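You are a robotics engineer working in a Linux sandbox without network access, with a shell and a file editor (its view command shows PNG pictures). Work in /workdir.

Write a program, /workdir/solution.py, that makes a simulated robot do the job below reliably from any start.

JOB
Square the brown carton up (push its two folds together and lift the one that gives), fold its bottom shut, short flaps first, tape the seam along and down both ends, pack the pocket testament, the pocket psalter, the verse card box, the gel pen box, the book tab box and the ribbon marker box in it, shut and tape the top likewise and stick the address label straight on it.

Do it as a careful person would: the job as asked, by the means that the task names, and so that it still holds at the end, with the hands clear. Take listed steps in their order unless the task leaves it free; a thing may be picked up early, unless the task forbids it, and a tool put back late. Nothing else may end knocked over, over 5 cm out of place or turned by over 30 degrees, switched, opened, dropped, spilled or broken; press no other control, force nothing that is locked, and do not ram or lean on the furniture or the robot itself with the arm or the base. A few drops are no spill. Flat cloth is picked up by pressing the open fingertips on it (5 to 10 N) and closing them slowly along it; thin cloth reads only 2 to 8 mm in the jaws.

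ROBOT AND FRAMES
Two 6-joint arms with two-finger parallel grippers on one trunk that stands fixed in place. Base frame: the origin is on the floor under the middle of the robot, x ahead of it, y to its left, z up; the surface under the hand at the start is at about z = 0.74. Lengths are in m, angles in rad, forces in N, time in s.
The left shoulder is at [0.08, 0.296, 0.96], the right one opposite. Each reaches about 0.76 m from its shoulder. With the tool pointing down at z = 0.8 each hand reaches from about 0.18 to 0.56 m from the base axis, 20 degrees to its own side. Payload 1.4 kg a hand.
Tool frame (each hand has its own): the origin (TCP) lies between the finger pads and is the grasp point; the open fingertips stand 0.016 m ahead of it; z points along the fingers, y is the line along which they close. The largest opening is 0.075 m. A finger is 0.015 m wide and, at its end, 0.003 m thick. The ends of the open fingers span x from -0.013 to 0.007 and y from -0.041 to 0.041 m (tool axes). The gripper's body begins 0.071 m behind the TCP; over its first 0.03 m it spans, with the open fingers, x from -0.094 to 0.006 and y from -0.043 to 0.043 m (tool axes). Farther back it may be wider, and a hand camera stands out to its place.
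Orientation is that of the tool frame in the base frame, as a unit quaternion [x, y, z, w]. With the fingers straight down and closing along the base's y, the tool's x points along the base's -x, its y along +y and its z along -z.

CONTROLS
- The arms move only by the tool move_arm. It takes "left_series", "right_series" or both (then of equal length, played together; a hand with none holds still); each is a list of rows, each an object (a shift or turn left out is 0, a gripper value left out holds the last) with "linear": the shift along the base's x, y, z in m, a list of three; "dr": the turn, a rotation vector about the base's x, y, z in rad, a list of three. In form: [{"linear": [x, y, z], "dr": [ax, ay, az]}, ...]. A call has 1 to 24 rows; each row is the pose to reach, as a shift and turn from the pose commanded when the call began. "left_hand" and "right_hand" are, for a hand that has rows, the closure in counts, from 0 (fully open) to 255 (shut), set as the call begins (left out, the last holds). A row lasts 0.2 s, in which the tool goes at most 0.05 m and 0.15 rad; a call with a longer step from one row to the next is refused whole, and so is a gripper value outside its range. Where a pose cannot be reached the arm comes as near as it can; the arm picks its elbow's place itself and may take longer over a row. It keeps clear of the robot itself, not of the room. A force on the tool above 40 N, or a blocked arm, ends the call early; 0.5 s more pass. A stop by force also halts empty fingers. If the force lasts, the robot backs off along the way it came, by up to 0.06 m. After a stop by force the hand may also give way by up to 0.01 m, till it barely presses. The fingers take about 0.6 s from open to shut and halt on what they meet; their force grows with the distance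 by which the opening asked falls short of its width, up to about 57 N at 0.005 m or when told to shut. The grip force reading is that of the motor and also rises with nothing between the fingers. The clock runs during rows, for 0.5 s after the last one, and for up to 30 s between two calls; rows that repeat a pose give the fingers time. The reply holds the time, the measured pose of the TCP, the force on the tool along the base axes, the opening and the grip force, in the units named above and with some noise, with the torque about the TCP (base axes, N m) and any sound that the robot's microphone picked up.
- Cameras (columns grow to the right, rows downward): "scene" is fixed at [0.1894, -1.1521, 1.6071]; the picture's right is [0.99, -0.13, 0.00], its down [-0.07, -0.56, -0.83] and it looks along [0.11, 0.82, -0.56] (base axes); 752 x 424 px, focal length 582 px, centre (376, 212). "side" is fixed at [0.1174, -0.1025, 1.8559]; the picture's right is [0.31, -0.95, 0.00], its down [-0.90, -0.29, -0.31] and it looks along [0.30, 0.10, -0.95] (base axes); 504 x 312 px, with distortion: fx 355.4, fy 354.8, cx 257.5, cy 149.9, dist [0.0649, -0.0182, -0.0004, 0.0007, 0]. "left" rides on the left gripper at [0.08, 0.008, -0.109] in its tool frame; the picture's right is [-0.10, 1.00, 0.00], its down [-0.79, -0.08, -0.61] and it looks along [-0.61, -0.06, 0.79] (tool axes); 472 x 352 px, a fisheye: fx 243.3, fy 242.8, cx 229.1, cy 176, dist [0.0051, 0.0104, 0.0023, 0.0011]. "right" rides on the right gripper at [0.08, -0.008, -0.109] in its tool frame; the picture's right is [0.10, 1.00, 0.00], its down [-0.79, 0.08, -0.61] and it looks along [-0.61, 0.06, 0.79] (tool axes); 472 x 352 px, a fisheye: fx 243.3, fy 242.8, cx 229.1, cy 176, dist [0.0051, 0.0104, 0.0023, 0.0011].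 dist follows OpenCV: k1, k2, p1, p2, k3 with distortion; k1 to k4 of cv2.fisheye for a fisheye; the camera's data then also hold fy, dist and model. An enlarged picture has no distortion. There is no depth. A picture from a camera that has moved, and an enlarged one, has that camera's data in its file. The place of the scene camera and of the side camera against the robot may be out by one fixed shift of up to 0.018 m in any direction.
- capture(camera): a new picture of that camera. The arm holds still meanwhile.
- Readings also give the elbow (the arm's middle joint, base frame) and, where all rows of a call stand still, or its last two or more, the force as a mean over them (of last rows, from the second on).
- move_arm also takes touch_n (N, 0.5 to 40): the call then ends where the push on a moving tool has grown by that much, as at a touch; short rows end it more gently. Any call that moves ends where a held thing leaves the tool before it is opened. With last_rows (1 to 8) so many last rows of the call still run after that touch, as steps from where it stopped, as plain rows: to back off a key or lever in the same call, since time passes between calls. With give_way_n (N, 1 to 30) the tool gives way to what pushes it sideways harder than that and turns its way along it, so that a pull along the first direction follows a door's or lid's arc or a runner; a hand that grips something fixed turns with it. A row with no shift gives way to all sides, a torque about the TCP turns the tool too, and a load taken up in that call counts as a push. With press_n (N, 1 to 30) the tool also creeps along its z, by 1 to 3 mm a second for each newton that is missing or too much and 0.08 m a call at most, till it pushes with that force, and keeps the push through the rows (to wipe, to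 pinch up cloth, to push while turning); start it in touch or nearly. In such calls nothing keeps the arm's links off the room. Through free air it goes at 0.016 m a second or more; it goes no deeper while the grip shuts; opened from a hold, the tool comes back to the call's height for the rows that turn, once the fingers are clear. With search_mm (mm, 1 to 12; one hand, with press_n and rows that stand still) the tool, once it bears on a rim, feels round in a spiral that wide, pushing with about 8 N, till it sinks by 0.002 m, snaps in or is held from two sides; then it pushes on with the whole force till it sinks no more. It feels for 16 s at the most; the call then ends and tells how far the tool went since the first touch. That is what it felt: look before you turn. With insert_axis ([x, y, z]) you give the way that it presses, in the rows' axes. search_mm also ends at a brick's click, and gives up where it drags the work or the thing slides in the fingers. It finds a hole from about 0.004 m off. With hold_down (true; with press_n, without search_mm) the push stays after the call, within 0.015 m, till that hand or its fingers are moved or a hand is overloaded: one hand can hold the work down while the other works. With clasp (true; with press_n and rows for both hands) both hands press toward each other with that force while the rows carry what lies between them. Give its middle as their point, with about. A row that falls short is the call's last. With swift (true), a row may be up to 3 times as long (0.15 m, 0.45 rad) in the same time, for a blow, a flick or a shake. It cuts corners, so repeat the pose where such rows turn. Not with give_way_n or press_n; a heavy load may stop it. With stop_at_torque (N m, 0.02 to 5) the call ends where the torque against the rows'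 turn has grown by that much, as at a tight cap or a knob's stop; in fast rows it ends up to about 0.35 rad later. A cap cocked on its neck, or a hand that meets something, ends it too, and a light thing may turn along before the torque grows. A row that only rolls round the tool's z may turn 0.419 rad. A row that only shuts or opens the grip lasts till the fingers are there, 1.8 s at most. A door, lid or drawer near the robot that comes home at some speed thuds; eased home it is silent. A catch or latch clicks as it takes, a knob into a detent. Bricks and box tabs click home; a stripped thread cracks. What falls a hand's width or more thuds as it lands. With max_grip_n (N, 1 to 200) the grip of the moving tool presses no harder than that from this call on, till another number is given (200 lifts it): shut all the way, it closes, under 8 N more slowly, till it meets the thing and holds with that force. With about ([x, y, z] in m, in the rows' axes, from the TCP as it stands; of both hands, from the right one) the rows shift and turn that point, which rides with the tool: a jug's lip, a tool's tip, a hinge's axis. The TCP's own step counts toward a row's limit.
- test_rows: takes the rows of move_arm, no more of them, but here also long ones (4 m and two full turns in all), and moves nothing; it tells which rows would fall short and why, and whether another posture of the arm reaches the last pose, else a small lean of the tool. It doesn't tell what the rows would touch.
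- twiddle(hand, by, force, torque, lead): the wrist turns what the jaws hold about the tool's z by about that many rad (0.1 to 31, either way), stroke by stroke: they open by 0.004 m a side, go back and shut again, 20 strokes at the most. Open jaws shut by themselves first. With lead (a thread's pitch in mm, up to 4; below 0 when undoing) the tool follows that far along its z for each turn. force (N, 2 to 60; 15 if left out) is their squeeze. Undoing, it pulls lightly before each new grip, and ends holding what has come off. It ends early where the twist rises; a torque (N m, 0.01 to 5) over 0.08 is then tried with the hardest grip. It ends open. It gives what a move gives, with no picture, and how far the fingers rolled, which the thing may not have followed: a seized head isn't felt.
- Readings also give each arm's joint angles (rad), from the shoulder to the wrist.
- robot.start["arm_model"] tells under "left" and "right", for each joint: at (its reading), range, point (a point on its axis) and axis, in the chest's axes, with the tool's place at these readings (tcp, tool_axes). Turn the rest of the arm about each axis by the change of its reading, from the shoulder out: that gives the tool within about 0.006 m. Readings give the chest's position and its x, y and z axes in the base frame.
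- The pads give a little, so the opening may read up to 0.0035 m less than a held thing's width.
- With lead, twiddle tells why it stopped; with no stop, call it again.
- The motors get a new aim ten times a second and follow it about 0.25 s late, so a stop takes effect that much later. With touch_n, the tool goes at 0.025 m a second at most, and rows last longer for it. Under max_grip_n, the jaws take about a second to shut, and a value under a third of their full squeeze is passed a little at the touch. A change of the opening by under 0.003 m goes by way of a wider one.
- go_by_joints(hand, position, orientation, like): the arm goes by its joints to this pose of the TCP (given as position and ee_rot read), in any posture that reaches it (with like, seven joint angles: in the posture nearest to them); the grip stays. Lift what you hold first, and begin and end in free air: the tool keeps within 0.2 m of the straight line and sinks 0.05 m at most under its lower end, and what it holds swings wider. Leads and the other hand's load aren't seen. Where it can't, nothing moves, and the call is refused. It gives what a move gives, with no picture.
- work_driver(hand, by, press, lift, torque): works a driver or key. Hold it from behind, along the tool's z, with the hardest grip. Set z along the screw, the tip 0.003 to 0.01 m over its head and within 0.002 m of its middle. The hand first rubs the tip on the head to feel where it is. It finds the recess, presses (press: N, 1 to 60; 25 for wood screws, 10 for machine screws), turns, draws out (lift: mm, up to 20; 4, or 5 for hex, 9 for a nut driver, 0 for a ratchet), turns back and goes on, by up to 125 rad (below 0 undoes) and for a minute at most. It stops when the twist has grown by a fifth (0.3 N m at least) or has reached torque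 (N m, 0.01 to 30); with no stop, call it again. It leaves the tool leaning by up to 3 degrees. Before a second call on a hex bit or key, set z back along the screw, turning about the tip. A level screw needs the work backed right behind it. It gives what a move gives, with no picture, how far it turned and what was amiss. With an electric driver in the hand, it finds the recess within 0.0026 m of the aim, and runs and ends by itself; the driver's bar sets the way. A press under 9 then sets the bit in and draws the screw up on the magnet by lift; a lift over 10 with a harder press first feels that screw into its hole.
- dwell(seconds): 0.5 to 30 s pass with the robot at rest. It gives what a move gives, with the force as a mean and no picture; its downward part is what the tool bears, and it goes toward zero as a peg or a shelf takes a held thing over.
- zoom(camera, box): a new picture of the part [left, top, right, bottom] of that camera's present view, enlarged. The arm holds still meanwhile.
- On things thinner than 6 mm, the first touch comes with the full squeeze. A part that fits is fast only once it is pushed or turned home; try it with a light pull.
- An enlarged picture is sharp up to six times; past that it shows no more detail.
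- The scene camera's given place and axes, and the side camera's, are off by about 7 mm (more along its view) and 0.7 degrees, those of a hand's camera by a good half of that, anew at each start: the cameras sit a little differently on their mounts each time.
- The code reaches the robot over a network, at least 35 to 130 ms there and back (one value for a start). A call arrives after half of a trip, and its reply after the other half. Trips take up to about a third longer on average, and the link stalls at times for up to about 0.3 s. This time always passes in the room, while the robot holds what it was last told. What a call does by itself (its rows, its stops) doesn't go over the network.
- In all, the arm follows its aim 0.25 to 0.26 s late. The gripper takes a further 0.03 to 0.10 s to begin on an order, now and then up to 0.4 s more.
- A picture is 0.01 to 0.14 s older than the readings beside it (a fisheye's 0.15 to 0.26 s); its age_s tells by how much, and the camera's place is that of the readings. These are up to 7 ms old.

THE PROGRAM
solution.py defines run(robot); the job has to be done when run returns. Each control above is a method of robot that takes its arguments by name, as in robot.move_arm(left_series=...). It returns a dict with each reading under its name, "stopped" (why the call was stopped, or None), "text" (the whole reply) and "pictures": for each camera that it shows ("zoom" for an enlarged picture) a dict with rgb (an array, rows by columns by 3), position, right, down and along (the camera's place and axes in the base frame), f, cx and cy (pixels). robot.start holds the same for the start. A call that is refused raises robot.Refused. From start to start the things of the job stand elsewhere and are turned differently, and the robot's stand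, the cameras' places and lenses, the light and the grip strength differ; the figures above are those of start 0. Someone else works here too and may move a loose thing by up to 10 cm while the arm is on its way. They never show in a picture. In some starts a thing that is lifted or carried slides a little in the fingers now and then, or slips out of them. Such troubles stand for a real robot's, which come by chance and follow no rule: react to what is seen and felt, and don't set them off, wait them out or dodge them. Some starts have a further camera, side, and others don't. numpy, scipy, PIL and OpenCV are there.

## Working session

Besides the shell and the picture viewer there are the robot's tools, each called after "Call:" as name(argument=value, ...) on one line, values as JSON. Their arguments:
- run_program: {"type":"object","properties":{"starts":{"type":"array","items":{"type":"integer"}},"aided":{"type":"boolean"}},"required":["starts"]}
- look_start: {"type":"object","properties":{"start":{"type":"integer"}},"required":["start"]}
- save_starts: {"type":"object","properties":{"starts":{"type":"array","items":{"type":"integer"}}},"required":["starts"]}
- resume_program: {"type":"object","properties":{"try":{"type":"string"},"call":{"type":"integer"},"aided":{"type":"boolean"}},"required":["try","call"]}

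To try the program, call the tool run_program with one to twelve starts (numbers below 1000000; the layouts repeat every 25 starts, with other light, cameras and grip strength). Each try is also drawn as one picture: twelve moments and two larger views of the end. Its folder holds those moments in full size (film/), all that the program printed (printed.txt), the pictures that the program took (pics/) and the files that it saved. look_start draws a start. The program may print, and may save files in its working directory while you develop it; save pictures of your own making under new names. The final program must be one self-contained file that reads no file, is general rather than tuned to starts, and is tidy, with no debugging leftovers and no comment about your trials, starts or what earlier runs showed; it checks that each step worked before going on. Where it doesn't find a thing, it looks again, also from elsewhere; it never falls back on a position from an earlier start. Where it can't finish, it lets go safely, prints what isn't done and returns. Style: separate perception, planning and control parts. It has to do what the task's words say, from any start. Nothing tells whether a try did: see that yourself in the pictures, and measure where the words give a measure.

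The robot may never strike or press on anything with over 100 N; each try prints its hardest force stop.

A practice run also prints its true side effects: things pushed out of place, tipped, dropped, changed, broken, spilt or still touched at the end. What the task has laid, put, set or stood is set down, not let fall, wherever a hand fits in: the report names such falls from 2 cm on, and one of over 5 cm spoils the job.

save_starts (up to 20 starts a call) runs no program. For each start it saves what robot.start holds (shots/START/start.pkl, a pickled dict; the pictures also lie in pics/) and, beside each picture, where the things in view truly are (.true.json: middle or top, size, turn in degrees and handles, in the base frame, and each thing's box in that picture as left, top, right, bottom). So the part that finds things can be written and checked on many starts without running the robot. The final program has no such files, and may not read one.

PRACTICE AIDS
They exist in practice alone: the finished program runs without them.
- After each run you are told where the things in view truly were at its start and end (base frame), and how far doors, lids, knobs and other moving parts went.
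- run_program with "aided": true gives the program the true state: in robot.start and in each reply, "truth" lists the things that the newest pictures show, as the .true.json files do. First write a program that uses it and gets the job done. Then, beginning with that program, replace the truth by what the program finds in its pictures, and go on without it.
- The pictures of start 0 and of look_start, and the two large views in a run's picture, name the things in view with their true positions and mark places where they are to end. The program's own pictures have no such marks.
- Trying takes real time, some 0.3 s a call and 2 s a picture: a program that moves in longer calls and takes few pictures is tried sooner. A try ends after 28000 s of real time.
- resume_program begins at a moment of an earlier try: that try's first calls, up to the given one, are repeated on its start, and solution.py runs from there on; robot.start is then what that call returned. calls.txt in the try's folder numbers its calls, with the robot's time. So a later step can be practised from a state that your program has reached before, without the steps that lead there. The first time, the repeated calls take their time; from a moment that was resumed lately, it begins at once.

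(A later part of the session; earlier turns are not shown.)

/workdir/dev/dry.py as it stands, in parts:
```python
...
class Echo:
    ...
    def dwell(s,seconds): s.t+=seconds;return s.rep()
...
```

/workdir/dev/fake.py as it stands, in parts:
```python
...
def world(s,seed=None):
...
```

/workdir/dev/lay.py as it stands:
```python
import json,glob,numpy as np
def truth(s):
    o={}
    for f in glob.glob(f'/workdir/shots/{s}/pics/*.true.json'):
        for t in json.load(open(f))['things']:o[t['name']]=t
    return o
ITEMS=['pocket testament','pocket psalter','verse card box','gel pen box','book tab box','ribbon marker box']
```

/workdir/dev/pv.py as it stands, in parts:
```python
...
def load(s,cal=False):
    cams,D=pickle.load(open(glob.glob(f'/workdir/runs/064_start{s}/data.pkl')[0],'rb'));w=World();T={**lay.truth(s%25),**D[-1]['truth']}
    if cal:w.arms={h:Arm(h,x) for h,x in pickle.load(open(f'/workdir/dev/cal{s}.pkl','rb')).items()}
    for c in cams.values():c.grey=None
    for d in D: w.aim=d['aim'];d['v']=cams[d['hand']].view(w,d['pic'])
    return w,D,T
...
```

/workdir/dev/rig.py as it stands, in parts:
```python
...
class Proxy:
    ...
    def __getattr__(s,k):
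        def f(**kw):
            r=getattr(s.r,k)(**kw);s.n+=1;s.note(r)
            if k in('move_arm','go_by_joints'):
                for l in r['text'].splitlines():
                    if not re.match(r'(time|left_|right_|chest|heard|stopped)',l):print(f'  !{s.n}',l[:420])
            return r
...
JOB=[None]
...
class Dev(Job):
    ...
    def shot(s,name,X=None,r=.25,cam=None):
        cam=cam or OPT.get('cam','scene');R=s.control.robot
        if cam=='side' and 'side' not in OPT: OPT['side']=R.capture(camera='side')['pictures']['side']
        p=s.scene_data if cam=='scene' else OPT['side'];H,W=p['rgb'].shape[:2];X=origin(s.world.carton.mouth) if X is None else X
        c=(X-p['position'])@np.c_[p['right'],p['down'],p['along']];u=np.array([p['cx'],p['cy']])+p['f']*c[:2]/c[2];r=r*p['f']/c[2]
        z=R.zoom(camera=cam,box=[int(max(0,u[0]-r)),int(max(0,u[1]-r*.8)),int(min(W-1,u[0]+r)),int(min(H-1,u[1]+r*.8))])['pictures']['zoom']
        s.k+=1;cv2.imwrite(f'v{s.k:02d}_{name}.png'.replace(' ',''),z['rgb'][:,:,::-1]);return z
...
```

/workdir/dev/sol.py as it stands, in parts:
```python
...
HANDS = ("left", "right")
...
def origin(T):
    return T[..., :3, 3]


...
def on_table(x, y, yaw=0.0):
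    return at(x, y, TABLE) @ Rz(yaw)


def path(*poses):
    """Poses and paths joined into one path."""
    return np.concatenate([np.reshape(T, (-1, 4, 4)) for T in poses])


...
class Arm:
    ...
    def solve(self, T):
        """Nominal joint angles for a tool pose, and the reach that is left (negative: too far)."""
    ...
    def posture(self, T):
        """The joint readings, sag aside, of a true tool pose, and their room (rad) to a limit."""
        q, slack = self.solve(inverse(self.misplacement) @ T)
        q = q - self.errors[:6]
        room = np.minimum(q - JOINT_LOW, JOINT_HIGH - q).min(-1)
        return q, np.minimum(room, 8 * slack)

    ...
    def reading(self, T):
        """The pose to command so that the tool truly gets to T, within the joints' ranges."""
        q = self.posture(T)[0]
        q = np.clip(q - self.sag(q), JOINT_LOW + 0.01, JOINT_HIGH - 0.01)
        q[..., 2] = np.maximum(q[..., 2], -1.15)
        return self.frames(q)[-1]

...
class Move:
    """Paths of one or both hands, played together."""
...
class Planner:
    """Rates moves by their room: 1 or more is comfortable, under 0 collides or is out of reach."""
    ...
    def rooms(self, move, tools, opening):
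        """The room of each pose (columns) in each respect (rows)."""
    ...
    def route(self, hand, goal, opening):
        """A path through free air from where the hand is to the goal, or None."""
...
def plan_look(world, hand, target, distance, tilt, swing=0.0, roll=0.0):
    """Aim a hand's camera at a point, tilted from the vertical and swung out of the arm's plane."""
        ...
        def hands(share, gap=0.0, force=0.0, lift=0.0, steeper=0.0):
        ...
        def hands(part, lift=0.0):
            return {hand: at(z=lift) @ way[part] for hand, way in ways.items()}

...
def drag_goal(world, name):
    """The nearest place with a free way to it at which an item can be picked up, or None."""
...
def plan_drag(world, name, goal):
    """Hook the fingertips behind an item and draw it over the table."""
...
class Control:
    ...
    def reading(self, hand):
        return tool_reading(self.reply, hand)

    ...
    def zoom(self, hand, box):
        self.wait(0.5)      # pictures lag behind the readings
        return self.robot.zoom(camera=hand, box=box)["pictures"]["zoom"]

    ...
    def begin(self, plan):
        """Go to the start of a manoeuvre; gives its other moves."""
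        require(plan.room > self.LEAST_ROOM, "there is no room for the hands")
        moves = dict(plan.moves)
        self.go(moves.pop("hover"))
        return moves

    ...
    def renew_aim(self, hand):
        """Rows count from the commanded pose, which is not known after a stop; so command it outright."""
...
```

```bash
cd /workdir; sed -i "s/(time|left_|right_|chest|heard|stopped)/(time|left_|right_|chest|heard|stopped|stops so|left joints allow|right joints allow)/" dev/rig.py; W=300 tools/log '.' 408 094 | head -12; cat src/45_scout.py
```

```text
== step 0 call 0 0s cpu 0 find the things
 plan look .17 .2s distance=0.245 tilt=27.1 swing=-39.9 roll=74.9 hover:arms[0]=0.17
 plan look .50 .2s distance=0.245 tilt=-5 swing=-54 roll=28.8 hover:arms[0]=0.50
 *64 calibrate 394,4,-11 J [-3 -1 2 -1 2 1] q 17 views min .65 med .81 14s
 *67 gun tilt 0/0 home 0,0,0 true 4,-4,0 q .69 0s
 *70 label 1,-4,-1 q .92 0s
 *77 overview -1,1,0 -1,2,0 -3,0,0 0,1,2 -1,3,0 0,2,0 q 1.00 1.00 .88 .94 1.00 1.00 1s
== step 1 call 77 162s cpu 16 square the carton
 plan crack 1.40 .1s left_pitch=0 right_pitch=0 left_x=0.019 right_x=0 gap=0.018 
 *83 stayed True q .95@1 0s
 #84 crack.lower l:e[-14 -78 68] F[-1 0 3] r:e[-1 6 6] F[0 0 3] | carton[0.386,0.007,0.742] y-101.0 t0
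 #85 crack.feel l:e[-16 -77 67] F[-1 1 2] r:e[-1 7 6] F[0 -1 2] | carton[0.386,0.007,0.742] y-101.0 t0
class Scout:
    """Leads the hand cameras to where they see a thing, and enters what they find in the world."""

    FOUND = 0.4         # the least share of a model's outline that must be seen

    def __init__(self, control):
        self.control, self.world = control, control.world
        self.cameras = {hand: Camera(control.robot.start, hand) for hand in HANDS}
        self.unsettled = ()     # the states that the carton may be in, for as long as it is not found

    def glance(self, hand, target, radius):
        """A view of a ball round the target, from where the hand is."""
        camera = self.cameras[hand]
        return camera.view(self.world, self.control.zoom(hand, camera.box(self.world, target, radius)))

    def look(self, hand, target, radius, *stance):
        self.control.begin(plan_look(self.world, hand, target, *stance))
        return self.glance(hand, target, radius)

    def stayed(self, solids, hands):
        """Whether a thing is still where it was, as the hands that have come close see it."""
        corners = all_corners(solids)
        middle = corners.mean(0)
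        views = [self.glance(hand, middle, norm(corners - middle).max() + 0.04) for hand in hands]
        offset, quality = displacement(views, solids)
        return quality > self.FOUND and norm(offset) < 0.006

    # ---- the first look round ----

    def survey(self):
        self.calibrate()
        world = self.world
        x, y, _ = origin(world.carton.ground)
        world.zone = (min(x - 0.06, 0.37), x + 0.06, min(y - 0.1, 0.02), y - 0.01)
        world.gun = on_table(x + 0.14, y - 0.4) @ at(z=GUN_HALF_WIDTH)
        world.feeder = on_table(x, y - 0.5) @ at(z=LABEL_HEIGHT)
        self.find_gun()
        self.find_label()
        world.gun_home = world.gun
        self.control.stand_back("right")
        self.overview(ITEMS)

    def calibrate(self):
        """Find the flat carton, and from many views of it the errors of both arms."""
        world = self.world
        table, sheet = fixed_solids(Carton(on_table(0.36, 0.03)))
        table = table._replace(pose=at(z=0.06) @ table.pose)        # with what is not yet known on it
        world.fixed = [table, sheet]
        wide = [self.look(hand, vec(0.43, y, TABLE), 0.4, 0.4, 20) for hand, y in (("right", -0.3), ("left", 0.2))]
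        ground = settle(wide, search(wide, flat_solids, on_table(0.41, 0.03), 0.2, 40))
        world.fixed = [table, fixed_solids(Carton(ground))[1]]
        middle, views = origin(ground @ at(y=-HALF_WIDTH)), []
        for hand, s in SIDE.items():
            for distance, tilt, swing, roll in CALIBRATION_LOOKS:
                with suppress(Setback):
                    views.append(self.look(hand, middle, 0.27, distance, tilt, s * swing, s * roll))
        arms, ground, qualities = calibrate(views, ground)
        require(np.sum(qualities > 0.3) >= 15, "the views of the flat carton disagree")
        world.arms, world.carton = arms, Carton(ground)
        world.fixed = fixed_solids(world.carton)

    # ---- the carton ----

    def carton_views(self, wide):
        """Two views of the carton, with the hands out of the way; wide ones are taken from above."""
        world, middle = self.world, origin(self.world.carton.middle)
        self.control.stand_back()
        if wide:
            views = [self.look("left", middle, 0.45, 0.42, 25, swing) for swing in (-25, 25)]
        else:
            views = [self.glance("left", middle, 0.3),
                     self.look("left", middle, 0.3, 0.36, 60, -40) if "right" in world.load else
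                     self.glance("right", middle, 0.3)]
        others = [s for name, group in world.obstacles().items() if name in ("gun", *world.items) for s in group]
        others += [s for hand, load in world.load.items() for s in moved(world.tool(hand), load)]
        return [view.disregard(others) for view in views]

    def find_carton(self, *states):
        """See where the carton is and in which of the states; gives the views."""
        states = self.unsettled = states or self.unsettled or [self.world.carton]
        for wide, reaches in ((False, (0.04, 0.14)), (True, (0.04, 0.25))):
            views = self.carton_views(wide)
            for reach in reaches:
                fits = [fit_carton(views, state, reach) for state in states]
                fits += [(replace(carton, bottom=state.bottom, top=state.top), quality)
                         for (carton, quality), state in zip(fits, states)]
                # Brown things behind the carton must not pass for a flap, so misses count more than hits.
                carton, quality = max(fits, key=lambda fit: coverage(views, fit[0].solids()) @ (1, -3))
                if quality > self.FOUND:
                    self.world.carton, self.unsettled = carton, ()
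                    return views
        raise Setback("the carton is not to be seen")

    def bare_parts(self, views):
        """The parts of the upper end that are seen to lack tape."""
        return {part for part, share in taped_shares(views, self.world.carton).items() if share < 0.9}

    # ---- the gun and the label ----

    STANCES = ((0.33, 20), (0.4, 35, 30), (0.4, 35, -30))

    def find_gun(self):
        world, views = self.world, []
        for stance, spin in zip(self.STANCES, (50, 180, 180)):
            views.append(self.look("right", origin(world.gun @ at(-0.14, 0.05)), stance[0] - 0.06, *stance))
            lying = on_table(*origin(world.gun)[:2], heading(world.gun)) @ at(z=GUN_HALF_WIDTH)
            gun, quality = locate(views, gun_solids, lying, 0.15, spin)
            if quality > 0.6:
                world.gun = gun
                return
        gun, quality = fit_leaning_gun(views, gun)
        require(quality > self.FOUND, "the tape gun is not to be seen")
        world.gun = gun

    def sight_along_seam(self, target, radius, distance, tilt, swing, held):
        """The left hand's view of a thing that is held over the seam, trued by the carton in it."""
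        carton, target = self.world.carton, origin(target)
        along_seam = heading(carton.ground) - 90 - bearing(self.world, "left", target)
        view = self.look("left", target, radius, distance, tilt, along_seam + swing)
        view.pose = shift(-displacement([copy(view).disregard(held)], carton.solids())[0]) @ view.pose
        return view

    def find_hold(self):
        """See how the gun sits in the right hand."""
        world, control = self.world, self.control
        control.begin(plan_show_gun(world))
        gun = moved(control.tool("right"), world.load["right"])
        views = [self.sight_along_seam(world.carton.mouth @ at(0, -0.03, 0.07), 0.26, 0.38, tilt, swing, gun)
                 .disregard(world.carton.solids()) for tilt, swing in ((65, 0), (55, -15))]
        hold, quality = fit_hold(views, control.tool("right"), world.hold)
        require(quality > self.FOUND / 2, "the tape gun is not to be seen in the hand")
        world.hold_gun(hold)

    def find_label(self):
        world = self.world
        for stance in self.STANCES:
            views = [self.look("right", origin(world.feeder), stance[0] - 0.13, *stance)]
            rough = search(views, lambda top: label_solids(top) + feeder_solids(top), world.feeder, 0.15, 30)
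            label, quality = locate(views, label_solids, rough, 0.012, 6)
            if quality > self.FOUND:
                world.feeder = label
                return
        raise Setback("the label is not to be seen on its feeder")

    def find_pinch(self, guess):
        """How the right hand pinches the label, seen against the carton; None if it holds none."""
        world, control, mouth = self.world, self.control, self.world.carton.mouth
        control.go(Move(laying(mouth, guess, -0.03, 0.08)))
        views = [self.sight_along_seam(mouth @ at(0, 0.01, 0.03), 0.17, 0.3, tilt, swing,
                                       label_solids(control.tool("right") @ inverse(label_grip(*guess))))
                 for tilt, swing in ((42, 0), (32, 25))]
        pinch, quality = fit_pinch(views, control.tool("right"), guess)
        return pinch if quality > self.FOUND else None

    def label_on_carton(self):
        """The label's pose on the carton's top, or None."""
        mouth = self.world.carton.mouth
        self.control.stand_back("right")
        for stance in self.STANCES:
            view = self.look("left", origin(mouth), 0.17, *stance)
            label, quality = locate([view], label_solids, mouth @ Rz(90), 0.06, 60)
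            if quality > self.FOUND:
                return label
        return None

    # ---- the goods ----

    def overview(self, names):
        """Find goods anywhere on the left half of the table."""
        views, missing = [], set(names)
        for looks in ([(0.33, 0.28, 10, 0), (0.58, 0.28, 35, 0)], [(0.6, 0.15, 35, -25), (0.4, 0.45, 25, 20)]):
            for x, y, tilt, swing in looks if missing else ():
                views.append(self.look("left", vec(x, y, TABLE), 0.3, 0.38, tilt, swing))
                views[-1].disregard(self.world.carton.solids())
            for name in sorted(missing):
                ground, quality = locate(views, partial(item_solids, name), on_table(0.48, 0.28), 0.3, 90)
                right, wrong = coverage(views, item_solids(name, ground))
                if quality > self.FOUND or (quality > 0.1 and right > 2 * wrong):
                    self.world.items[name] = ground
                    missing.remove(name)
        require(not missing, f"not to be seen: {', '.join(missing)}")

    def find_item(self, name):
        world = self.world
        for swing in (0, 25):
            view = self.look("left", origin(world.items[name]), 0.17, 0.3, 25, swing)
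            ground, quality = locate([view.disregard(world.carton.solids())], partial(item_solids, name),
                                     world.items[name], 0.12, 90)
            if quality > self.FOUND:
                world.items[name] = ground
                return
            self.overview([name])
        raise Setback(f"the {name} is not to be seen clearly")

    def sights(self, name):
        """Whether the left hand, from close by, still sees the item; corrects its place."""
        ground, views = self.world.items[name], [self.glance("left", origin(self.world.items[name]), 0.12)]
        x, quality = refine(views, lambda x: item_solids(name, nudged(ground, x)), [0.01, 0.01, 5], (30, 15, 6))
        self.world.items[name] = nudged(ground, x)
        return quality > self.FOUND

    def find_packed(self, name, berth=None):
        """Whether the item lies in the carton: near its berth, under the hand, or else anywhere."""
        world, model = self.world, partial(item_solids, name)
        ground = world.carton.ground
        if berth is not None:
            views = [self.glance("left", origin(ground @ berth), 0.13)]
            places = [search(views, model, ground @ berth, 0.04, 30)]
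        else:
            views = [self.look("left", origin(ground), 0.17, 0.38, 5, swing) for swing in (-30, 30)]
            places = [search(views, model, ground @ at(z=FLOOR + z), 0.06, 90) for z in (0, 0.022, 0.044)]
        found = max(places, key=lambda pose: agreement(views, model(pose)))
        right, wrong = coverage(views, model(found))
        if right > 0.5 * wrong:
            world.packed[name] = inverse(ground) @ found
            world.items.pop(name, None)
        return name in world.packed
```

```bash
cd /workdir; head -77 runs/094_start408/calls.txt | awk '{printf "%s:%s%s ", $1, $2, substr($4,1,1)}'; echo; grep -l "" runs/094_start408/pics/* | head -5; ls runs/094_start408/pics | wc -l; tools/py - <<'E'
import pickle
from sol import *
w=pickle.load(open('runs/094_start408/snap01.pkl','rb'))[3]['world']
for h in HANDS: print(h,origin(w.aim[h]).round(3))
w=pickle.load(open('runs/094_start408/snap00.pkl','rb'))[3]['world']
for h in HANDS: print(h,origin(w.aim[h]).round(3))
E
```

```text
1:4.5m 2:5.6d 3:5.7z 4:9.7m 5:10.8d 6:10.9z 7:16.4m 8:17.6d 9:17.7z 10:20.4m 11:21.6d 12:21.7z 13:24.8m 14:25.9d 15:26.1z 16:29.2m 17:30.3d 18:30.5z 19:34.8m 20:35.9d 21:36.0z 22:38.8m 23:39.9d 24:40.0z 25:44.1m 26:45.3d 27:45.4z 28:48.5m 29:49.7d 30:49.8z 31:53.3m 32:54.4d 33:54.6z 34:59.6m 35:60.7d 36:61.0z 37:63.9m 38:65.0d 39:65.2z 40:67.1m 41:68.2d 42:68.4z 43:77.1m 44:82.5m 45:84.8m 46:85.9d 47:86.0z 48:91.8m 49:97.2m 50:102.7m 51:103.9m 52:105.1d 53:105.2z 54:109.3m 55:110.5d 56:110.6z 57:114.4m 58:115.5d 59:115.7z 60:122.3m 61:123.6m 62:124.8d 63:124.9z 64:129.7m 65:138.0m 66:139.1d 67:139.2z 68:142.7m 69:143.8d 70:143.9z 71:148.6m 72:154.2m 73:155.4d 74:155.5z 75:160.4m 76:161.6d 77:161.7z 
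runs/094_start408/pics/000_left.json
runs/094_start408/pics/000_left.png
runs/094_start408/pics/000_right.json
runs/094_start408/pics/000_right.png
runs/094_start408/pics/000_scene.json
342
left [0.463 0.283 0.968]
right [ 0.316 -0.249  0.943]
left [0.322 0.228 0.982]
right [ 0.272 -0.032  0.978]
```

```bash
cd /workdir; ls runs/094_start408/pics | grep png | sed -n '1,40p' | tr '\n' ' '; cat runs/094_start408/pics/040_zoom.json 2>/dev/null | head -c 600; cat src/20_arm.py
```

```text
000_left.png 000_right.png 000_scene.png 000_side.png 004_zoom.png 008_zoom.png 012_zoom.png 016_zoom.png 019_zoom.png 023_zoom.png 027_zoom.png 031_zoom.png 035_zoom.png 038_zoom.png 042_zoom.png 046_zoom.png 050_zoom.png 053_zoom.png 060_zoom.png 069_zoom.png 073_zoom.png 077_zoom.png 082_zoom.png 088_zoom.png 091_zoom.png 096_zoom.png 100_zoom.png 105_zoom.png 107_zoom.png 111_zoom.png 122_zoom.png 124_zoom.png 126_zoom.png 132_zoom.png 138_zoom.png 140_zoom.png 158_zoom.png 160_zoom.png 166_zoom.png 168_zoom.png # ======================================================================================
# Models: the arms
# ======================================================================================

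DOWN = Ry(180)                      # fingers straight down, camera toward the robot
TIP = vec(z=0.015)                  # the fingertips in the tool frame
FROM_TIP = shift(-TIP)
FULL_OPENING = 0.075

JOINT_LOW = np.array([-2.583, -1.536, -1.536, -1.536, -1.536, -2.059])
JOINT_HIGH = np.array([2.583, 2.059, 1.483, 1.536, 1.536, 2.059])
JOINT_STIFFNESS = np.array([280, 280, 280, 13.5, 13.5, 12.0])          # N m / rad
JOINT_FLEX = np.radians([0, 0.045, 0, 0.5, 0.7, 0])                    # unread, per N m
JOINT_PLAY = np.radians([0, 0.25, 0.1, 0.1, 0.1, 0])
LINK_MASSES = ((1, (0, 0, 0.13), 1.4), (2, (0.12, 0, 0.05), 1.0), (3, (0.05, 0, 0.02), 0.45),
               (4, (0.03, 0, 0), 0.4), (5, (0.08, 0, 0), 0.6))
LINK_OFFSETS = (at(0.02), at(z=0.264), at(0.245, 0, 0.06), at(0.074))
FLANGE = at(0.1663, 0, -0.044) @ Ry(90)


def arm_spheres():
    """Balls that cover the left arm: link, centre, radius and the finger (-1, 0, 1) they ride on."""
    rods = [(0, (0, 0, -0.04), (0.01, 0, 0), 0.052, 2, 0),
            (1, (0, 0, 0.05), (0, 0, 0.264), 0.042, 5, 0),
            (2, (0.05, 0, 0.06), (0.245, 0, 0.06), 0.038, 6, 0),
            (3, (0.03, 0, 0.04), (0.03, 0, 0.04), 0.034, 1, 0),
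            (3, (0.074, 0, 0.055), (0.074, 0, 0), 0.035, 3, 0),
            (6, (-0.044, 0, -0.14), (-0.044, 0, -0.1), 0.031, 3, 0),
            (6, (-0.083, -0.035, -0.08), (-0.083, 0.035, -0.08), 0.012, 4, 0),
            (6, (-0.005, -0.035, -0.08), (-0.005, 0.035, -0.08), 0.012, 4, 0),
            (6, (0.01, 0, -0.125), (0.06, 0, -0.125), 0.008, 4, 0),
            (6, (0.085, 0.009, -0.119), (0.085, 0.009, -0.119), 0.021, 1, 0)]
    for s in (-1, 1):
        rods += [(6, (0, s * 0.002, 0.011), (-0.002, s * 0.008, -0.022), 0.004, 4, s),
                 (6, (-0.004, s * 0.009, -0.036), (-0.004, s * 0.017, -0.06), 0.008, 3, s),
                 (6, (-0.02, s * 0.003, -0.006), (-0.078, s * 0.016, -0.062), 0.006, 5, s)]
    balls = [(link, centre, radius, finger) for link, a, b, radius, count, finger in rods
             for centre in np.linspace(a, b, count)]
    return [np.array(column) for column in zip(*balls)]


BALL_LINK, BALL_CENTRE, BALL_RADIUS, BALL_FINGER = arm_spheres()
MOVING_BALLS = np.flatnonzero(BALL_LINK > 0)
BODY_BALLS = np.flatnonzero((BALL_LINK > 0) & ((BALL_FINGER == 0) | (BALL_CENTRE[:, 2] < -0.03)))
LIMB_BALLS = np.flatnonzero(BALL_LINK <= 2)[:-1]
TOOL_BALLS = np.flatnonzero(BALL_LINK == 6)[3:]


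class Arm:
    """One arm's kinematics, with the errors by which it differs from its readings.

    errors: six joint offsets, the twist of the arm's foot and the twist of its camera.
    """

    ERROR_SPREAD = np.r_[np.radians([1, 1, 1, 3, 3, 3]), [0.012] * 3, np.radians([0.6, 0.6, 0.01]),
                         [0.004] * 3, np.radians([0.4] * 3)]

    def __init__(self, hand, errors=np.zeros(18)):
        self.hand = hand
        self.errors = errors
        self.foot = at(0.06, 0.3 * SIDE[hand], 0.96)
        self.misplacement = self.foot @ twist(errors[6:12]) @ inverse(self.foot)
        self.camera_twist = twist(errors[12:])

    def frames(self, q):
        """The nominal frames of the six links and of the tool."""
        a = np.degrees(np.moveaxis(q, -1, 0))
        frames = [self.foot @ Rz(a[0])]
        for offset, joint in zip(LINK_OFFSETS, (Ry(a[1]), Ry(a[2]), Ry(a[3]), Rz(-a[4]))):
            frames.append(frames[-1] @ offset @ joint)
        frames.append(frames[-1] @ Rx(a[5]))
        return frames + [frames[-1] @ FLANGE]

    def solve(self, T):
        """Nominal joint angles for a tool pose, and the reach that is left (negative: too far)."""
        wrist = inverse(self.foot) @ T @ inverse(FLANGE)
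        x, y, z = np.moveaxis(origin(wrist), -1, 0)
        q1 = np.arctan2(y, x)
        M = Rz(-np.degrees(q1)) @ wrist
        q5 = -np.arcsin(np.clip(M[..., 1, 0], -1, 1))
        pitch = np.arctan2(-M[..., 2, 0], M[..., 0, 0])
        q6 = np.arctan2(-M[..., 1, 2], M[..., 1, 1])
        out, up = np.hypot(x, y) - 0.02 - 0.074 * np.cos(pitch), z + 0.074 * np.sin(pitch)
        upper, fore, span = 0.264, np.hypot(0.245, 0.06), np.hypot(out, up)
        bend = np.arccos(np.clip((span ** 2 - upper ** 2 - fore ** 2) / (2 * upper * fore), -1, 1))
        q2 = np.arctan2(out, up) - np.arctan2(fore * np.sin(bend), upper + fore * np.cos(bend))
        q3 = bend - np.arctan2(0.245, 0.06)
        q4 = (pitch - q2 - q3 + np.pi) % (2 * np.pi) - np.pi
        return np.stack([q1, q2, q3, q4, q5, q6], -1), upper + fore - span

    @staticmethod
    def torques(frames, link, point, force):
        """The joint torques of a force (base axes) at a point of a link."""
        spot = origin(frames[link]) + rotate(frames[link], point)
        torque = np.zeros(spot.shape[:-1] + (6,))
        for joint, (axis, sign) in enumerate(((2, 1), (1, 1), (1, 1), (1, 1), (2, -1), (0, 1))):
            if joint <= link:
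                moment = np.cross(spot - origin(frames[joint]), force)
                torque[..., joint] = sign * (frames[joint][..., :3, axis] * moment).sum(-1)
        return torque

    def sag(self, q):
        """How far the arm's weight bends the joints beyond their readings."""
        frames = self.frames(q)
        load = sum(self.torques(frames, link, centre, (0, 0, -9.81 * mass))
                   for link, centre, mass in LINK_MASSES)
        return JOINT_FLEX * load + JOINT_PLAY * np.tanh(load / 0.05)

    def tool(self, q, sag=None):
        """Where the tool truly is when the joints read q."""
        sag = self.sag(q) if sag is None else sag
        return self.misplacement @ self.frames(q + self.errors[:6] + sag)[-1]

    def posture(self, T):
        """The joint readings, sag aside, of a true tool pose, and their room (rad) to a limit."""
        q, slack = self.solve(inverse(self.misplacement) @ T)
        q = q - self.errors[:6]
        room = np.minimum(q - JOINT_LOW, JOINT_HIGH - q).min(-1)
        return q, np.minimum(room, 8 * slack)

    def true(self, reading):
        return self.tool(self.solve(reading)[0])

    def reading(self, T):
        """The pose to command so that the tool truly gets to T, within the joints' ranges."""
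        q = self.posture(T)[0]
        q = np.clip(q - self.sag(q), JOINT_LOW + 0.01, JOINT_HIGH - 0.01)
        q[..., 2] = np.maximum(q[..., 2], -1.15)
        return self.frames(q)[-1]

    def pressing(self, T, force, point=TIP):
        """The pose to aim at so that the soft arm, held up at T, exerts the force there."""
        q = self.solve(inverse(self.misplacement) @ T)[0]
        frames = self.frames(q)
        bent = self.frames(q + self.torques(frames, 6, point, force) / JOINT_STIFFNESS)
        return T @ inverse(frames[-1]) @ bent[-1]

    def balls(self, q, opening, true=True):
        """The centres of the covering balls, truly or as the robot's own checks see them."""
        frames = np.stack(self.frames(q + self.errors[:6] if true else q), -3)
        frames = (self.misplacement @ frames if true else frames)[..., BALL_LINK, :, :]
        centres = (BALL_CENTRE + vec(y=BALL_FINGER * opening / 2)) * (1, SIDE[self.hand], 1)
        return origin(frames) + rotate(frames, centres)
```

```bash
cd /workdir; cat > solution.py <<'E'
import cv2
def run(robot):
    print(robot.start['text'])
    for cam in ('scene','side'):
        try:
            r=robot.capture(camera=cam);cv2.imwrite(f'v_{cam}.png',r['pictures'][cam]['rgb'][:,:,::-1])
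        except Exception as e: print(e)
    r=robot.zoom(camera='scene',box=[250,60,560,260]);cv2.imwrite(f'v_z.png',r['pictures']['zoom']['rgb'][:,:,::-1])
    print(robot.dwell(seconds=.5)['text'])
E
```

```text
(no output)
```

Call:
resume_program(try="094_start408", call=64, aided=true)

```text
start 408: the program ran to its end; ended at 131 s after 4 calls; force stops 1, the hardest at 40 N; side effects: none; picture: runs/096_start408/film.png
truly, at the start (base frame, m): brown carton middle [0.386, 0.007, 0.742], turned -101.0 degrees; pocket testament middle [0.216, 0.15, 0.752], turned 24.0 degrees; brown carton inside top [0.342, 0.016, 0.818], turned -101.0 degrees; pocket psalter middle [0.214, 0.289, 0.749], turned 116.0 degrees; verse card box middle [0.366, 0.183, 0.752], turned -115.0 degrees; gel pen box middle [0.45, 0.288, 0.751], turned 112.0 degrees; book tab box middle [0.309, 0.285, 0.75], turned 5.0 degrees; ribbon marker box middle [0.578, 0.187, 0.75], turned 78.0 degrees; address label middle [0.405, -0.535, 0.815], turned -84.0 degrees; brown carton front bottom flap middle [0.299, 0.024, 0.742], turned to 0.0 degrees (shut 90.0, open 0.0); brown carton back bottom flap middle [0.269, -0.123, 0.751], turned to 0.0 degrees (shut 90.0, open 0.0); brown carton left bottom flap middle [0.31, 0.058, 0.748], turned to 0.0 degrees (shut 90.0, open 0.0); brown carton back wall middle [0.357, -0.14, 0.751], turned to 178.0 degrees (shut 90.0, open 0.0); brown carton right bottom flap middle [0.266, -0.158, 0.744], turned to -0.0 degrees (shut 90.0, open 0.0); brown carton left wall middle [0.393, 0.041, 0.748], turned to 2.0 degrees (shut 90.0, open 0.0); brown carton right wall middle [0.35, -0.175, 0.744], turned to 2.0 degrees (shut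 90.0, open 0.0)
truly, at the end (base frame, m): brown carton middle [0.386, 0.007, 0.742], turned -101.0 degrees; pocket testament middle [0.216, 0.15, 0.752], turned 24.0 degrees; brown carton inside top [0.342, 0.016, 0.818], turned -101.0 degrees; pocket psalter middle [0.214, 0.289, 0.749], turned 116.0 degrees; verse card box middle [0.366, 0.183, 0.752], turned -115.0 degrees; gel pen box middle [0.45, 0.288, 0.751], turned 112.0 degrees; book tab box middle [0.309, 0.285, 0.75], turned 5.0 degrees; ribbon marker box middle [0.578, 0.187, 0.75], turned 78.0 degrees; address label middle [0.405, -0.535, 0.815], turned -84.0 degrees; brown carton back wall middle [0.357, -0.14, 0.751], turned to 178.0 degrees (shut 90.0, open 0.0); brown carton right wall middle [0.35, -0.175, 0.744], turned to 2.0 degrees (shut 90.0, open 0.0); brown carton back bottom flap middle [0.269, -0.123, 0.751], turned to 0.0 degrees (shut 90.0, open 0.0); brown carton right bottom flap middle [0.266, -0.158, 0.744], turned to -0.0 degrees (shut 90.0, open 0.0); brown carton back top flap middle [0.444, -0.158, 0.751], turned to 0.0 degrees (shut 90.0, open 0.0); brown carton right top flap middle [0.433, -0.191, 0.744], turned to -0.0 degrees (shut 90.0, open 0.0); brown carton front bottom flap middle [0.299, 0.024, 0.742], turned to 0.0 degrees (shut 90.0, open 0.0)
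truly, parts that move: brown carton front bottom flap turns from 90 (shut) to 0 (open) degrees: 0 at the start, 0 to 0 on the way, 0 at the end; brown carton back bottom flap turns from 90 (shut) to 0 (open) degrees: 0 at the start, 0 to 0 on the way, 0 at the end; brown carton left bottom flap turns from 90 (shut) to 0 (open) degrees: 0 at the start, 0 to 0 on the way, 0 at the end; brown carton back wall turns from 90 (shut) to 0 (open) degrees: 178 at the start, 178 to 178 on the way, 178 at the end; brown carton right bottom flap turns from 90 (shut) to 0 (open) degrees: -0 at the start, -0 to -0 on the way, -0 at the end; brown carton left wall turns from 90 (shut) to 0 (open) degrees: 2 at the start, 2 to 2 on the way, 2 at the end; brown carton right wall turns from 90 (shut) to 0 (open) degrees: 2 at the start, 2 to 2 on the way, 2 at the end; brown carton right top flap turns from 90 (shut) to 0 (open) degrees: -0 at the start, -0 to -0 on the way, -0 at the end
time: 129.7
left_position: [0.3562, -0.1369, 0.9547]
left_ee_rot: [-0.507, 0.804, -0.298, 0.085]
left_ft_force: [-0.4, -2.4, 3.7]
left_ft_torque: [0.29, 0.32, 0.23]
left_gripper_width: 0.0752
left_finger_force: 0.0
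left_joint angles: [0.939, 0.41, 0.0, 1.641, 0.471, 1.693, 2.023]
left_elbow: [0.1315, 0.1975, 1.1996]
right_position: [0.3928, -0.1415, 0.9913]
right_ee_rot: [0.336, 0.849, 0.304, 0.271]
right_ft_force: [-0.5, 0.0, -0.8]
right_ft_torque: [-0.3, -0.48, -0.25]
right_gripper_width: 0.0748
right_finger_force: 0.1
right_joint angles: [0.276, -0.236, 0.0, 2.258, 0.288, 1.429, 1.091]
right_elbow: [0.0197, -0.3099, 1.216]
right joints allow a turn about the tool's z of: [0.698, -0.873]
chest position: [-0.0, -0.0, 0.96]
chest axes: [[1.0, 0.0, 0.0], [0.0, 1.0, 0.0], [0.0, 0.0, 1.0]]
stops so far: 1, the hardest at 40 N
stopped in row 9 (right hand): the force on the tool passed its limit at 40 N (the readings are from after the stop) (hand on the other arm); the commanded pose is now the measured one
time: 131.3
left_position: [0.3551, -0.1356, 0.9535]
left_ee_rot: [-0.507, 0.806, -0.293, 0.085]
left_ft_force: [-1.1, -1.3, 3.4]
left_mean force: [-1.31, -0.32, 2.94]
left_ft_torque: [0.23, 0.38, 0.27]
left_gripper_width: 0.0752
left_finger_force: 0.0
left_joint angles: [0.939, 0.41, 0.0, 1.641, 0.48, 1.695, 2.023]
left_elbow: [0.1315, 0.1975, 1.1996]
right_position: [0.3917, -0.1408, 0.9897]
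right_ee_rot: [0.337, 0.85, 0.304, 0.268]
right_ft_force: [-0.7, 2.0, -3.1]
right_mean force: [0.09, 1.55, -2.98]
right_ft_torque: [-0.4, -0.59, -0.37]
right_gripper_width: 0.0748
right_finger_force: 0.1
right_joint angles: [0.278, -0.236, 0.0, 2.262, 0.288, 1.428, 1.096]
right_elbow: [0.0197, -0.3099, 1.216]
chest position: [-0.0, -0.0, 0.96]
chest axes: [[1.0, 0.0, 0.0], [0.0, 1.0, 0.0], [0.0, 0.0, 1.0]]
stops so far: 1, the hardest at 40 N
```

```bash
cd /workdir; grep -v -E "chest|torque|elbow|finger_force|allow" runs/096_start408/printed.txt | cut -c1-700 | head -30; tools/v 2 700 'v_[zs][.i]*' 408 096
```

```text
time: 129.7
left_position: [0.3562, -0.1369, 0.9547]
left_ee_rot: [-0.507, 0.804, -0.298, 0.085]
left_ft_force: [-0.4, -2.4, 3.7]
left_gripper_width: 0.0752
left_joint angles: [0.939, 0.41, 0.0, 1.641, 0.471, 1.693, 2.023]
right_position: [0.3928, -0.1415, 0.9913]
right_ee_rot: [0.336, 0.849, 0.304, 0.271]
right_ft_force: [-0.5, 0.0, -0.8]
right_gripper_width: 0.0748
right_joint angles: [0.276, -0.236, 0.0, 2.258, 0.288, 1.429, 1.091]
stops so far: 1, the hardest at 40 N
stopped in row 9 (right hand): the force on the tool passed its limit at 40 N (the readings are from after the stop) (hand on the other arm); the commanded pose is now the measured one
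time: 131.3
left_position: [0.3551, -0.1356, 0.9535]
left_ee_rot: [-0.507, 0.806, -0.293, 0.085]
left_ft_force: [-1.1, -1.3, 3.4]
left_mean force: [-1.31, -0.32, 2.94]
left_gripper_width: 0.0752
left_joint angles: [0.939, 0.41, 0.0, 1.641, 0.48, 1.695, 2.023]
right_position: [0.3917, -0.1408, 0.9897]
right_ee_rot: [0.337, 0.85, 0.304, 0.268]
right_ft_force: [-0.7, 2.0, -3.1]
right_mean force: [0.09, 1.55, -2.98]
right_gripper_width: 0.0748
right_joint angles: [0.278, -0.236, 0.0, 2.262, 0.288, 1.428, 1.096]
stops so far: 1, the hardest at 40 N
```

View /workdir/view/a.png

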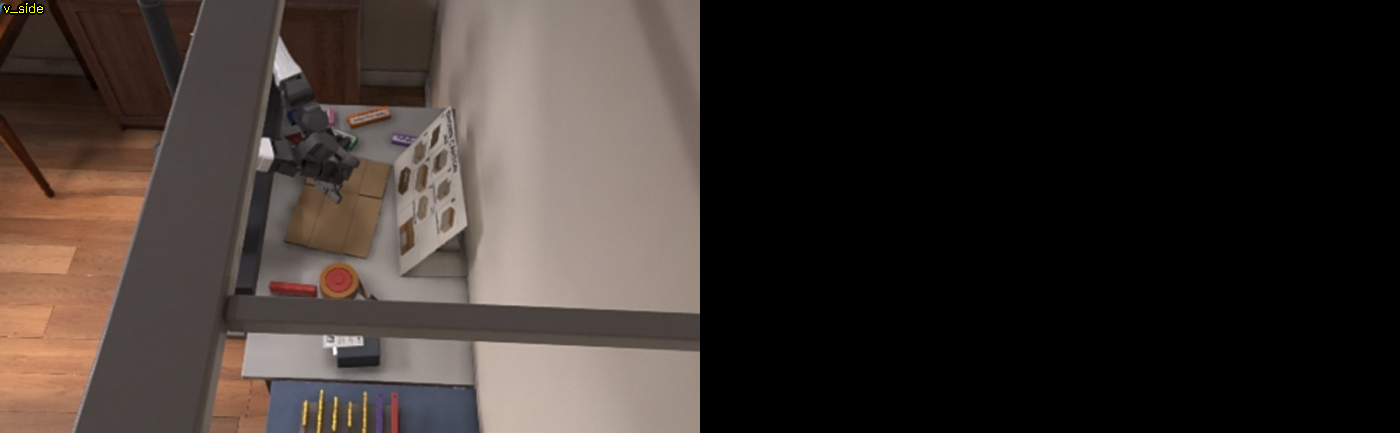

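```bash
cd /workdir
cat src/56_plan_goods.py | sed -n '1,125p'; cat > solution.py <<'E'
import sys;sys.path.insert(0,'/workdir/dev')
import rig,pickle
from sol import *
def run(robot):
    R=rig.Proxy(robot);job=rig.JOB[0]=rig.Dev(R);job.k=0
    st=pickle.load(open('/workdir/runs/094_start408/snap12.pkl','rb'))[3]
    job.world.__dict__.update(st['world'].__dict__);w=job.world;c=job.control
    c.renew_aim('right');c.renew_aim('left')
    name=next(iter(w.items));w.items[name]=on_table(.222,.289,26)
    c.begin(plan_look(w,'left',origin(w.items[name]),.3,25,0))
    print((origin(c.reading('left'))-origin(w.aim['left'])).round(3))
    c.begin(plan_drag(w,name,drag_goal(w,name)))
    print((origin(c.reading('left'))-origin(w.aim['left'])).round(3))
    c.begin(plan_look(w,'left',origin(w.items[name]),.3,25,0))
    print((origin(c.reading('left'))-origin(w.aim['left'])).round(3))
E
```

```text
# ======================================================================================
# Planning: the goods and the label
# ======================================================================================

# The goods in the order of packing, each with the x of its pile at the carton's right end.
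PILES = {"pocket testament": -0.030, "gel pen box": 0.036, "pocket psalter": -0.030,
         "ribbon marker box": 0.036, "verse card box": -0.030, "book tab box": 0.036}
PILE_Y = -0.052
FLOOR = 0.008                       # the carton's floor over the table
TIP_HEIGHT = 0.008                  # of the fingertips over the underside of what they hold


def pile_height(world, name):
    """How high the goods in the carton reach over its floor where that item is to lie."""
    spot = [(PILES[name], PILE_Y, 0)]
    tops = [berth[2, 3] + ITEMS[other][2] for other, berth in world.packed.items()
            if np.all(np.abs(place(inverse(berth), spot)[0, :2]) < np.array(ITEMS[other][:2]) / 2 + 0.015)]
    return max(tops, default=FLOOR) - FLOOR


def item_grip(name, pitch, roll):
    """The tool in the item's frame, leaning so that hand and camera fit into the carton."""
    along = max(0.012, ITEMS[name][0] / 2 - 0.035)
    return at(along, 0, TIP_HEIGHT) @ Rx(roll) @ Ry(-pitch) @ DOWN @ FROM_TIP


def plan_pick(world, name, rounds=60):
    planner, opening = Planner(world), min(FULL_OPENING, ITEMS[name][1] + 0.022)
    work = dict(touch=("table", *world.items), ignore=(name,))

    def tuned(ground):
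        def build(pitch, roll):
            tool = ground @ item_grip(name, pitch, roll)
            return {"hover": Move({"left": at(z=0.05) @ tool}, opening={"left": opening}),
                    "lower": Move({"left": tool}, 0.015, 1, **work)}

        return planner.tune(build, rounds, pitch=(35, 30, 40), roll=(0, -4, 4))

    return max((tuned(world.items[name] @ Rz(yaw)) for yaw in (0, 180)), key=lambda plan: plan.room)


def within_reach(world, name):
    return plan_pick(world, name).room > 0.3


def drag_goal(world, name):
    """The nearest place with a free way to it at which an item can be picked up, or None."""
    ground = world.items[name]
    for length in np.arange(0.03, 0.26, 0.025):
        for direction in range(0, 360, 20):
            way = length * vec(cos(direction), sin(direction))
            goal = shift(way) @ ground
            inward = way @ (vec(0.46, 0.28, TABLE) - origin(ground)) > 0
            if inward and plan_pick(replace(world, items={**world.items, name: goal}), name, 0).room > 0.9:
                clearance = sliding_gaps(world, name, item_solids(name, np.eye(4)), ground, goal)
                if clearance.min() >= min(0.008, clearance[0] - 0.001):
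                    return shift(way + 0.006 * unit(way)) @ ground
    return None


def next_item(world):
    """An item that can be picked up or drawn near, if possible one for the lower pile."""
    names = sorted((name for name in PILES if name in world.items),
                   key=lambda name: round(pile_height(world, name) / 0.022))
    return next((name for name in names if within_reach(world, name) or drag_goal(world, name) is not None),
                names[0])


def plan_drag(world, name, goal):
    """Hook the fingertips behind an item and draw it over the table."""
    ground, arm = world.items[name], world.arms["left"]
    way = origin(goal) - origin(ground)
    sides = [ground @ Rz(90 * k) @ at(ITEMS[name][k % 2] / 2) for k in range(4)]
    side = min(sides, key=lambda side: side[:3, 0] @ way)
    work = dict(touch=("table", *world.items), ignore=(name,))

    def build(pitch, yaw, roll):
        def fingers(pull, z, force):
            tool = (shift(pull * unit(way)) @ side @ at(0.014, 0, z) @ Rz(yaw) @ Ry(-pitch) @ DOWN @ Rz(roll)
                    @ FROM_TIP)
            return {"left": arm.pressing(tool, vec(z=-force))}

        length = norm(way) + 0.008
        return {"hover": Move(fingers(0, 0.06, 0), opening={"left": 0.022 * max(cos(2 * roll), 0)}),
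                "hook": Move(fingers(0, 0.008, 1), 0.01, 1, **work),
                "draw": Move(fingers(length, 0.008, 1.5), 0.01, 1, **work),
                "free": Move(fingers(length - 0.005, 0.06, 0), 0.015, **work)}

    return Planner(world).tune(build, 400, pitch=(30, 0, 66), yaw=(0, -60, 60), roll=(0, -110, 110))


def plan_stow(world, name, grip):
    """Lower the held item on its pile, the hand leaning away from the nearer long wall."""
    length, width = ITEMS[name][:2]
    pile_x = PILES[name]
    height = pile_height(world, name)
    floor = world.carton.ground @ at(z=FLOOR + height)
    nearest_end = length / 2 - HALF_LENGTH + 0.008
    inside = dict(touch=("carton", "table", "packed"))

    def build(y, lean, entry_x, entry_y, entry_lean):
        def tool(x, y, z, lean):
            return floor @ at(x, y, z + abs(sin(lean)) * width / 2) @ Ry(-lean) @ Rz(-90) @ grip

        lean *= np.sign(pile_x)
        rim = 2 * LONG_HINGE + FLAP - height
        way = blend(tool(entry_x, y + entry_y, rim + 0.025, entry_lean), tool(pile_x, y, 0.03, lean),
                    np.linspace(0, 1, 9))
        return {"hover": Move({"left": way[0]}, **inside),
                "enter": Move({"left": way[1:]}, 0.02, **inside),
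                "land": Move({"left": tool(pile_x, y, 0.002, lean)}, 0.007, 1, **inside),
                "free": Move({"left": way[::-1]}, 0.03, opening={"left": width + 0.007}, **inside)}

    plan = Planner(world).tune(build, y=(max(PILE_Y, nearest_end), nearest_end, -0.02), lean=(10, 0, 18),
                               entry_x=(pile_x / 3, -0.03, 0.03), entry_y=(0.005, 0, 0.04),
                               entry_lean=(5, -10, 25))
    return plan, at(pile_x, plan.values["y"], FLOOR + height) @ Rz(90)


def label_spot(world):
    """The middle of the long flap that is better to reach."""
    mouth = world.carton.mouth
    return mouth @ at(0.039 * np.sign(0.4 - mouth[0, 3]))
```

Call:
run_program(starts=[408], aided=true)

```text
start 408: the program ran to its end; ended at 18 s after 5 calls; force stops 0; side effects: none; picture: runs/097_start408/film.png
truly, at the start (base frame, m): brown carton middle [0.386, 0.007, 0.742], turned -101.0 degrees; pocket testament middle [0.216, 0.15, 0.752], turned 24.0 degrees; brown carton inside top [0.342, 0.016, 0.818], turned -101.0 degrees; pocket psalter middle [0.214, 0.289, 0.749], turned 116.0 degrees; verse card box middle [0.366, 0.183, 0.752], turned -115.0 degrees; gel pen box middle [0.45, 0.288, 0.751], turned 112.0 degrees; book tab box middle [0.309, 0.285, 0.75], turned 5.0 degrees; ribbon marker box middle [0.578, 0.187, 0.75], turned 78.0 degrees; address label middle [0.405, -0.535, 0.815], turned -84.0 degrees; brown carton front bottom flap middle [0.299, 0.024, 0.742], turned to 0.0 degrees (shut 90.0, open 0.0); brown carton back bottom flap middle [0.269, -0.123, 0.751], turned to 0.0 degrees (shut 90.0, open 0.0); brown carton left bottom flap middle [0.31, 0.058, 0.748], turned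 to 0.0 degrees (shut 90.0, open 0.0); brown carton back wall middle [0.357, -0.14, 0.751], turned to 178.0 degrees (shut 90.0, open 0.0); brown carton right bottom flap middle [0.266, -0.158, 0.744], turned to -0.0 degrees (shut 90.0, open 0.0); brown carton left wall middle [0.393, 0.041, 0.748], turned to 2.0 degrees (shut 90.0, open 0.0); brown carton right wall middle [0.35, -0.175, 0.744], turned to 2.0 degrees (shut 90.0, open 0.0)
truly, at the end (base frame, m): brown carton middle [0.386, 0.007, 0.742], turned -101.0 degrees; pocket testament middle [0.216, 0.15, 0.752], turned 24.0 degrees; brown carton inside top [0.342, 0.016, 0.818], turned -101.0 degrees; pocket psalter middle [0.214, 0.289, 0.749], turned 116.0 degrees; verse card box middle [0.366, 0.183, 0.752], turned -115.0 degrees; gel pen box middle [0.45, 0.288, 0.751], turned 112.0 degrees; book tab box middle [0.309, 0.285, 0.75], turned 5.0 degrees; ribbon marker box middle [0.578, 0.187, 0.75], turned 78.0 degrees; address label middle [0.405, -0.535, 0.815], turned -84.0 degrees; brown carton right bottom flap middle [0.266, -0.158, 0.744], turned to -0.0 degrees (shut 90.0, open 0.0); brown carton back bottom flap middle [0.269, -0.123, 0.751], turned to 0.0 degrees (shut 90.0, open 0.0); brown carton back wall middle [0.357, -0.14, 0.751], turned to 178.0 degrees (shut 90.0, open 0.0); brown carton right wall middle [0.35, -0.175, 0.744], turned to 2.0 degrees (shut 90.0, open 0.0); brown carton right top flap middle [0.433, -0.191, 0.744], turned to -0.0 degrees (shut 90.0, open 0.0); brown carton back top flap middle [0.444, -0.158, 0.751], turned to 0.0 degrees (shut 90.0, open 0.0); brown carton left bottom flap middle [0.31, 0.058, 0.748], turned to 0.0 degrees (shut 90.0, open 0.0)
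truly, parts that move: brown carton front bottom flap turns from 90 (shut) to 0 (open) degrees: 0 at the start, 0 to 0 on the way, 0 at the end; brown carton back bottom flap turns from 90 (shut) to 0 (open) degrees: 0 at the start, 0 to 0 on the way, 0 at the end; brown carton left bottom flap turns from 90 (shut) to 0 (open) degrees: 0 at the start, 0 to 0 on the way, 0 at the end; brown carton back wall turns from 90 (shut) to 0 (open) degrees: 178 at the start, 178 to 178 on the way, 178 at the end; brown carton right bottom flap turns from 90 (shut) to 0 (open) degrees: -0 at the start, -0 to -0 on the way, -0 at the end; brown carton left wall turns from 90 (shut) to 0 (open) degrees: 2 at the start, 2 to 2 on the way, 2 at the end; brown carton right wall turns from 90 (shut) to 0 (open) degrees: 2 at the start, 2 to 2 on the way, 2 at the end; brown carton right top flap turns from 90 (shut) to 0 (open) degrees: -0 at the start, -0 to -0 on the way, -0 at the end
[ 0.    -0.    -0.001]
 plan drag 0.13 2.1s pitch=41.9 yaw=-5.18 roll=110 hover:l.free[0]=0.13(finger/stand)
  !4 left hand out of reach, approached as far as the arm can: row 16 (row 16: the arm would meet the robot's body; short by 0.007 m and 0.105 rad)
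[0.027 0.007 0.032]
[0.028 0.007 0.029]
```

```bash
cd /workdir; cut -c1-500 runs/097_start408/printed.txt | head -30
```

```text
[ 0.    -0.    -0.001]
 plan drag 0.13 2.1s pitch=41.9 yaw=-5.18 roll=110 hover:l.free[0]=0.13(finger/stand)
  !4 left hand out of reach, approached as far as the arm can: row 16 (row 16: the arm would meet the robot's body; short by 0.007 m and 0.105 rad)
[0.027 0.007 0.032]
[0.028 0.007 0.029]
```

```bash
cd /workdir; cat > solution.py <<'E'
import sys;sys.path.insert(0,'/workdir/dev')
import rig,pickle
from sol import *
from fake import explain
def run(robot):
    R=rig.Proxy(robot);job=rig.JOB[0]=rig.Dev(R);job.k=0
    st=pickle.load(open('/workdir/runs/094_start408/snap12.pkl','rb'))[3]
    job.world.__dict__.update(st['world'].__dict__);w=job.world;c=job.control
    c.renew_aim('right');c.renew_aim('left')
    name=next(iter(w.items));w.items[name]=on_table(.222,.289,26)
    c.begin(plan_look(w,'left',origin(w.items[name]),.3,25,0))
    p=plan_drag(w,name,drag_goal(w,name));print(origin(drag_goal(w,name)))
    goal=p.moves['hover'].paths['left'];P=Planner(w);way=P.route('left',goal,0);arm=w.arms['left']
    print(len(way));print(P.rooms(Move({'left':way}),P.tools,w.opening)[:,-6:].round(2))
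    c.begin(p)
    print((origin(arm.reading(way[-5:]))-origin(c.reading('left'))).round(3), np.degrees(arm.solve(c.reading('left'))[0]).round(), np.degrees(arm.posture(goal)[0]).round())
    try:
        aim=w.aim['left'];r=R.go_by_joints(hand='left',position=origin(aim).tolist(), like=list(c.reply["left_joint angles"]),orientation=Rotation.from_matrix(aim[:3, :3]).as_quat().tolist());c.reply=r
    except Exception as e: print('refused',e)
    print((origin(c.reading('left'))-origin(w.aim['left'])).round(3))
    job.shot('a',origin(goal),.2);job.hands('h')
E
```

```text
(no output)
```

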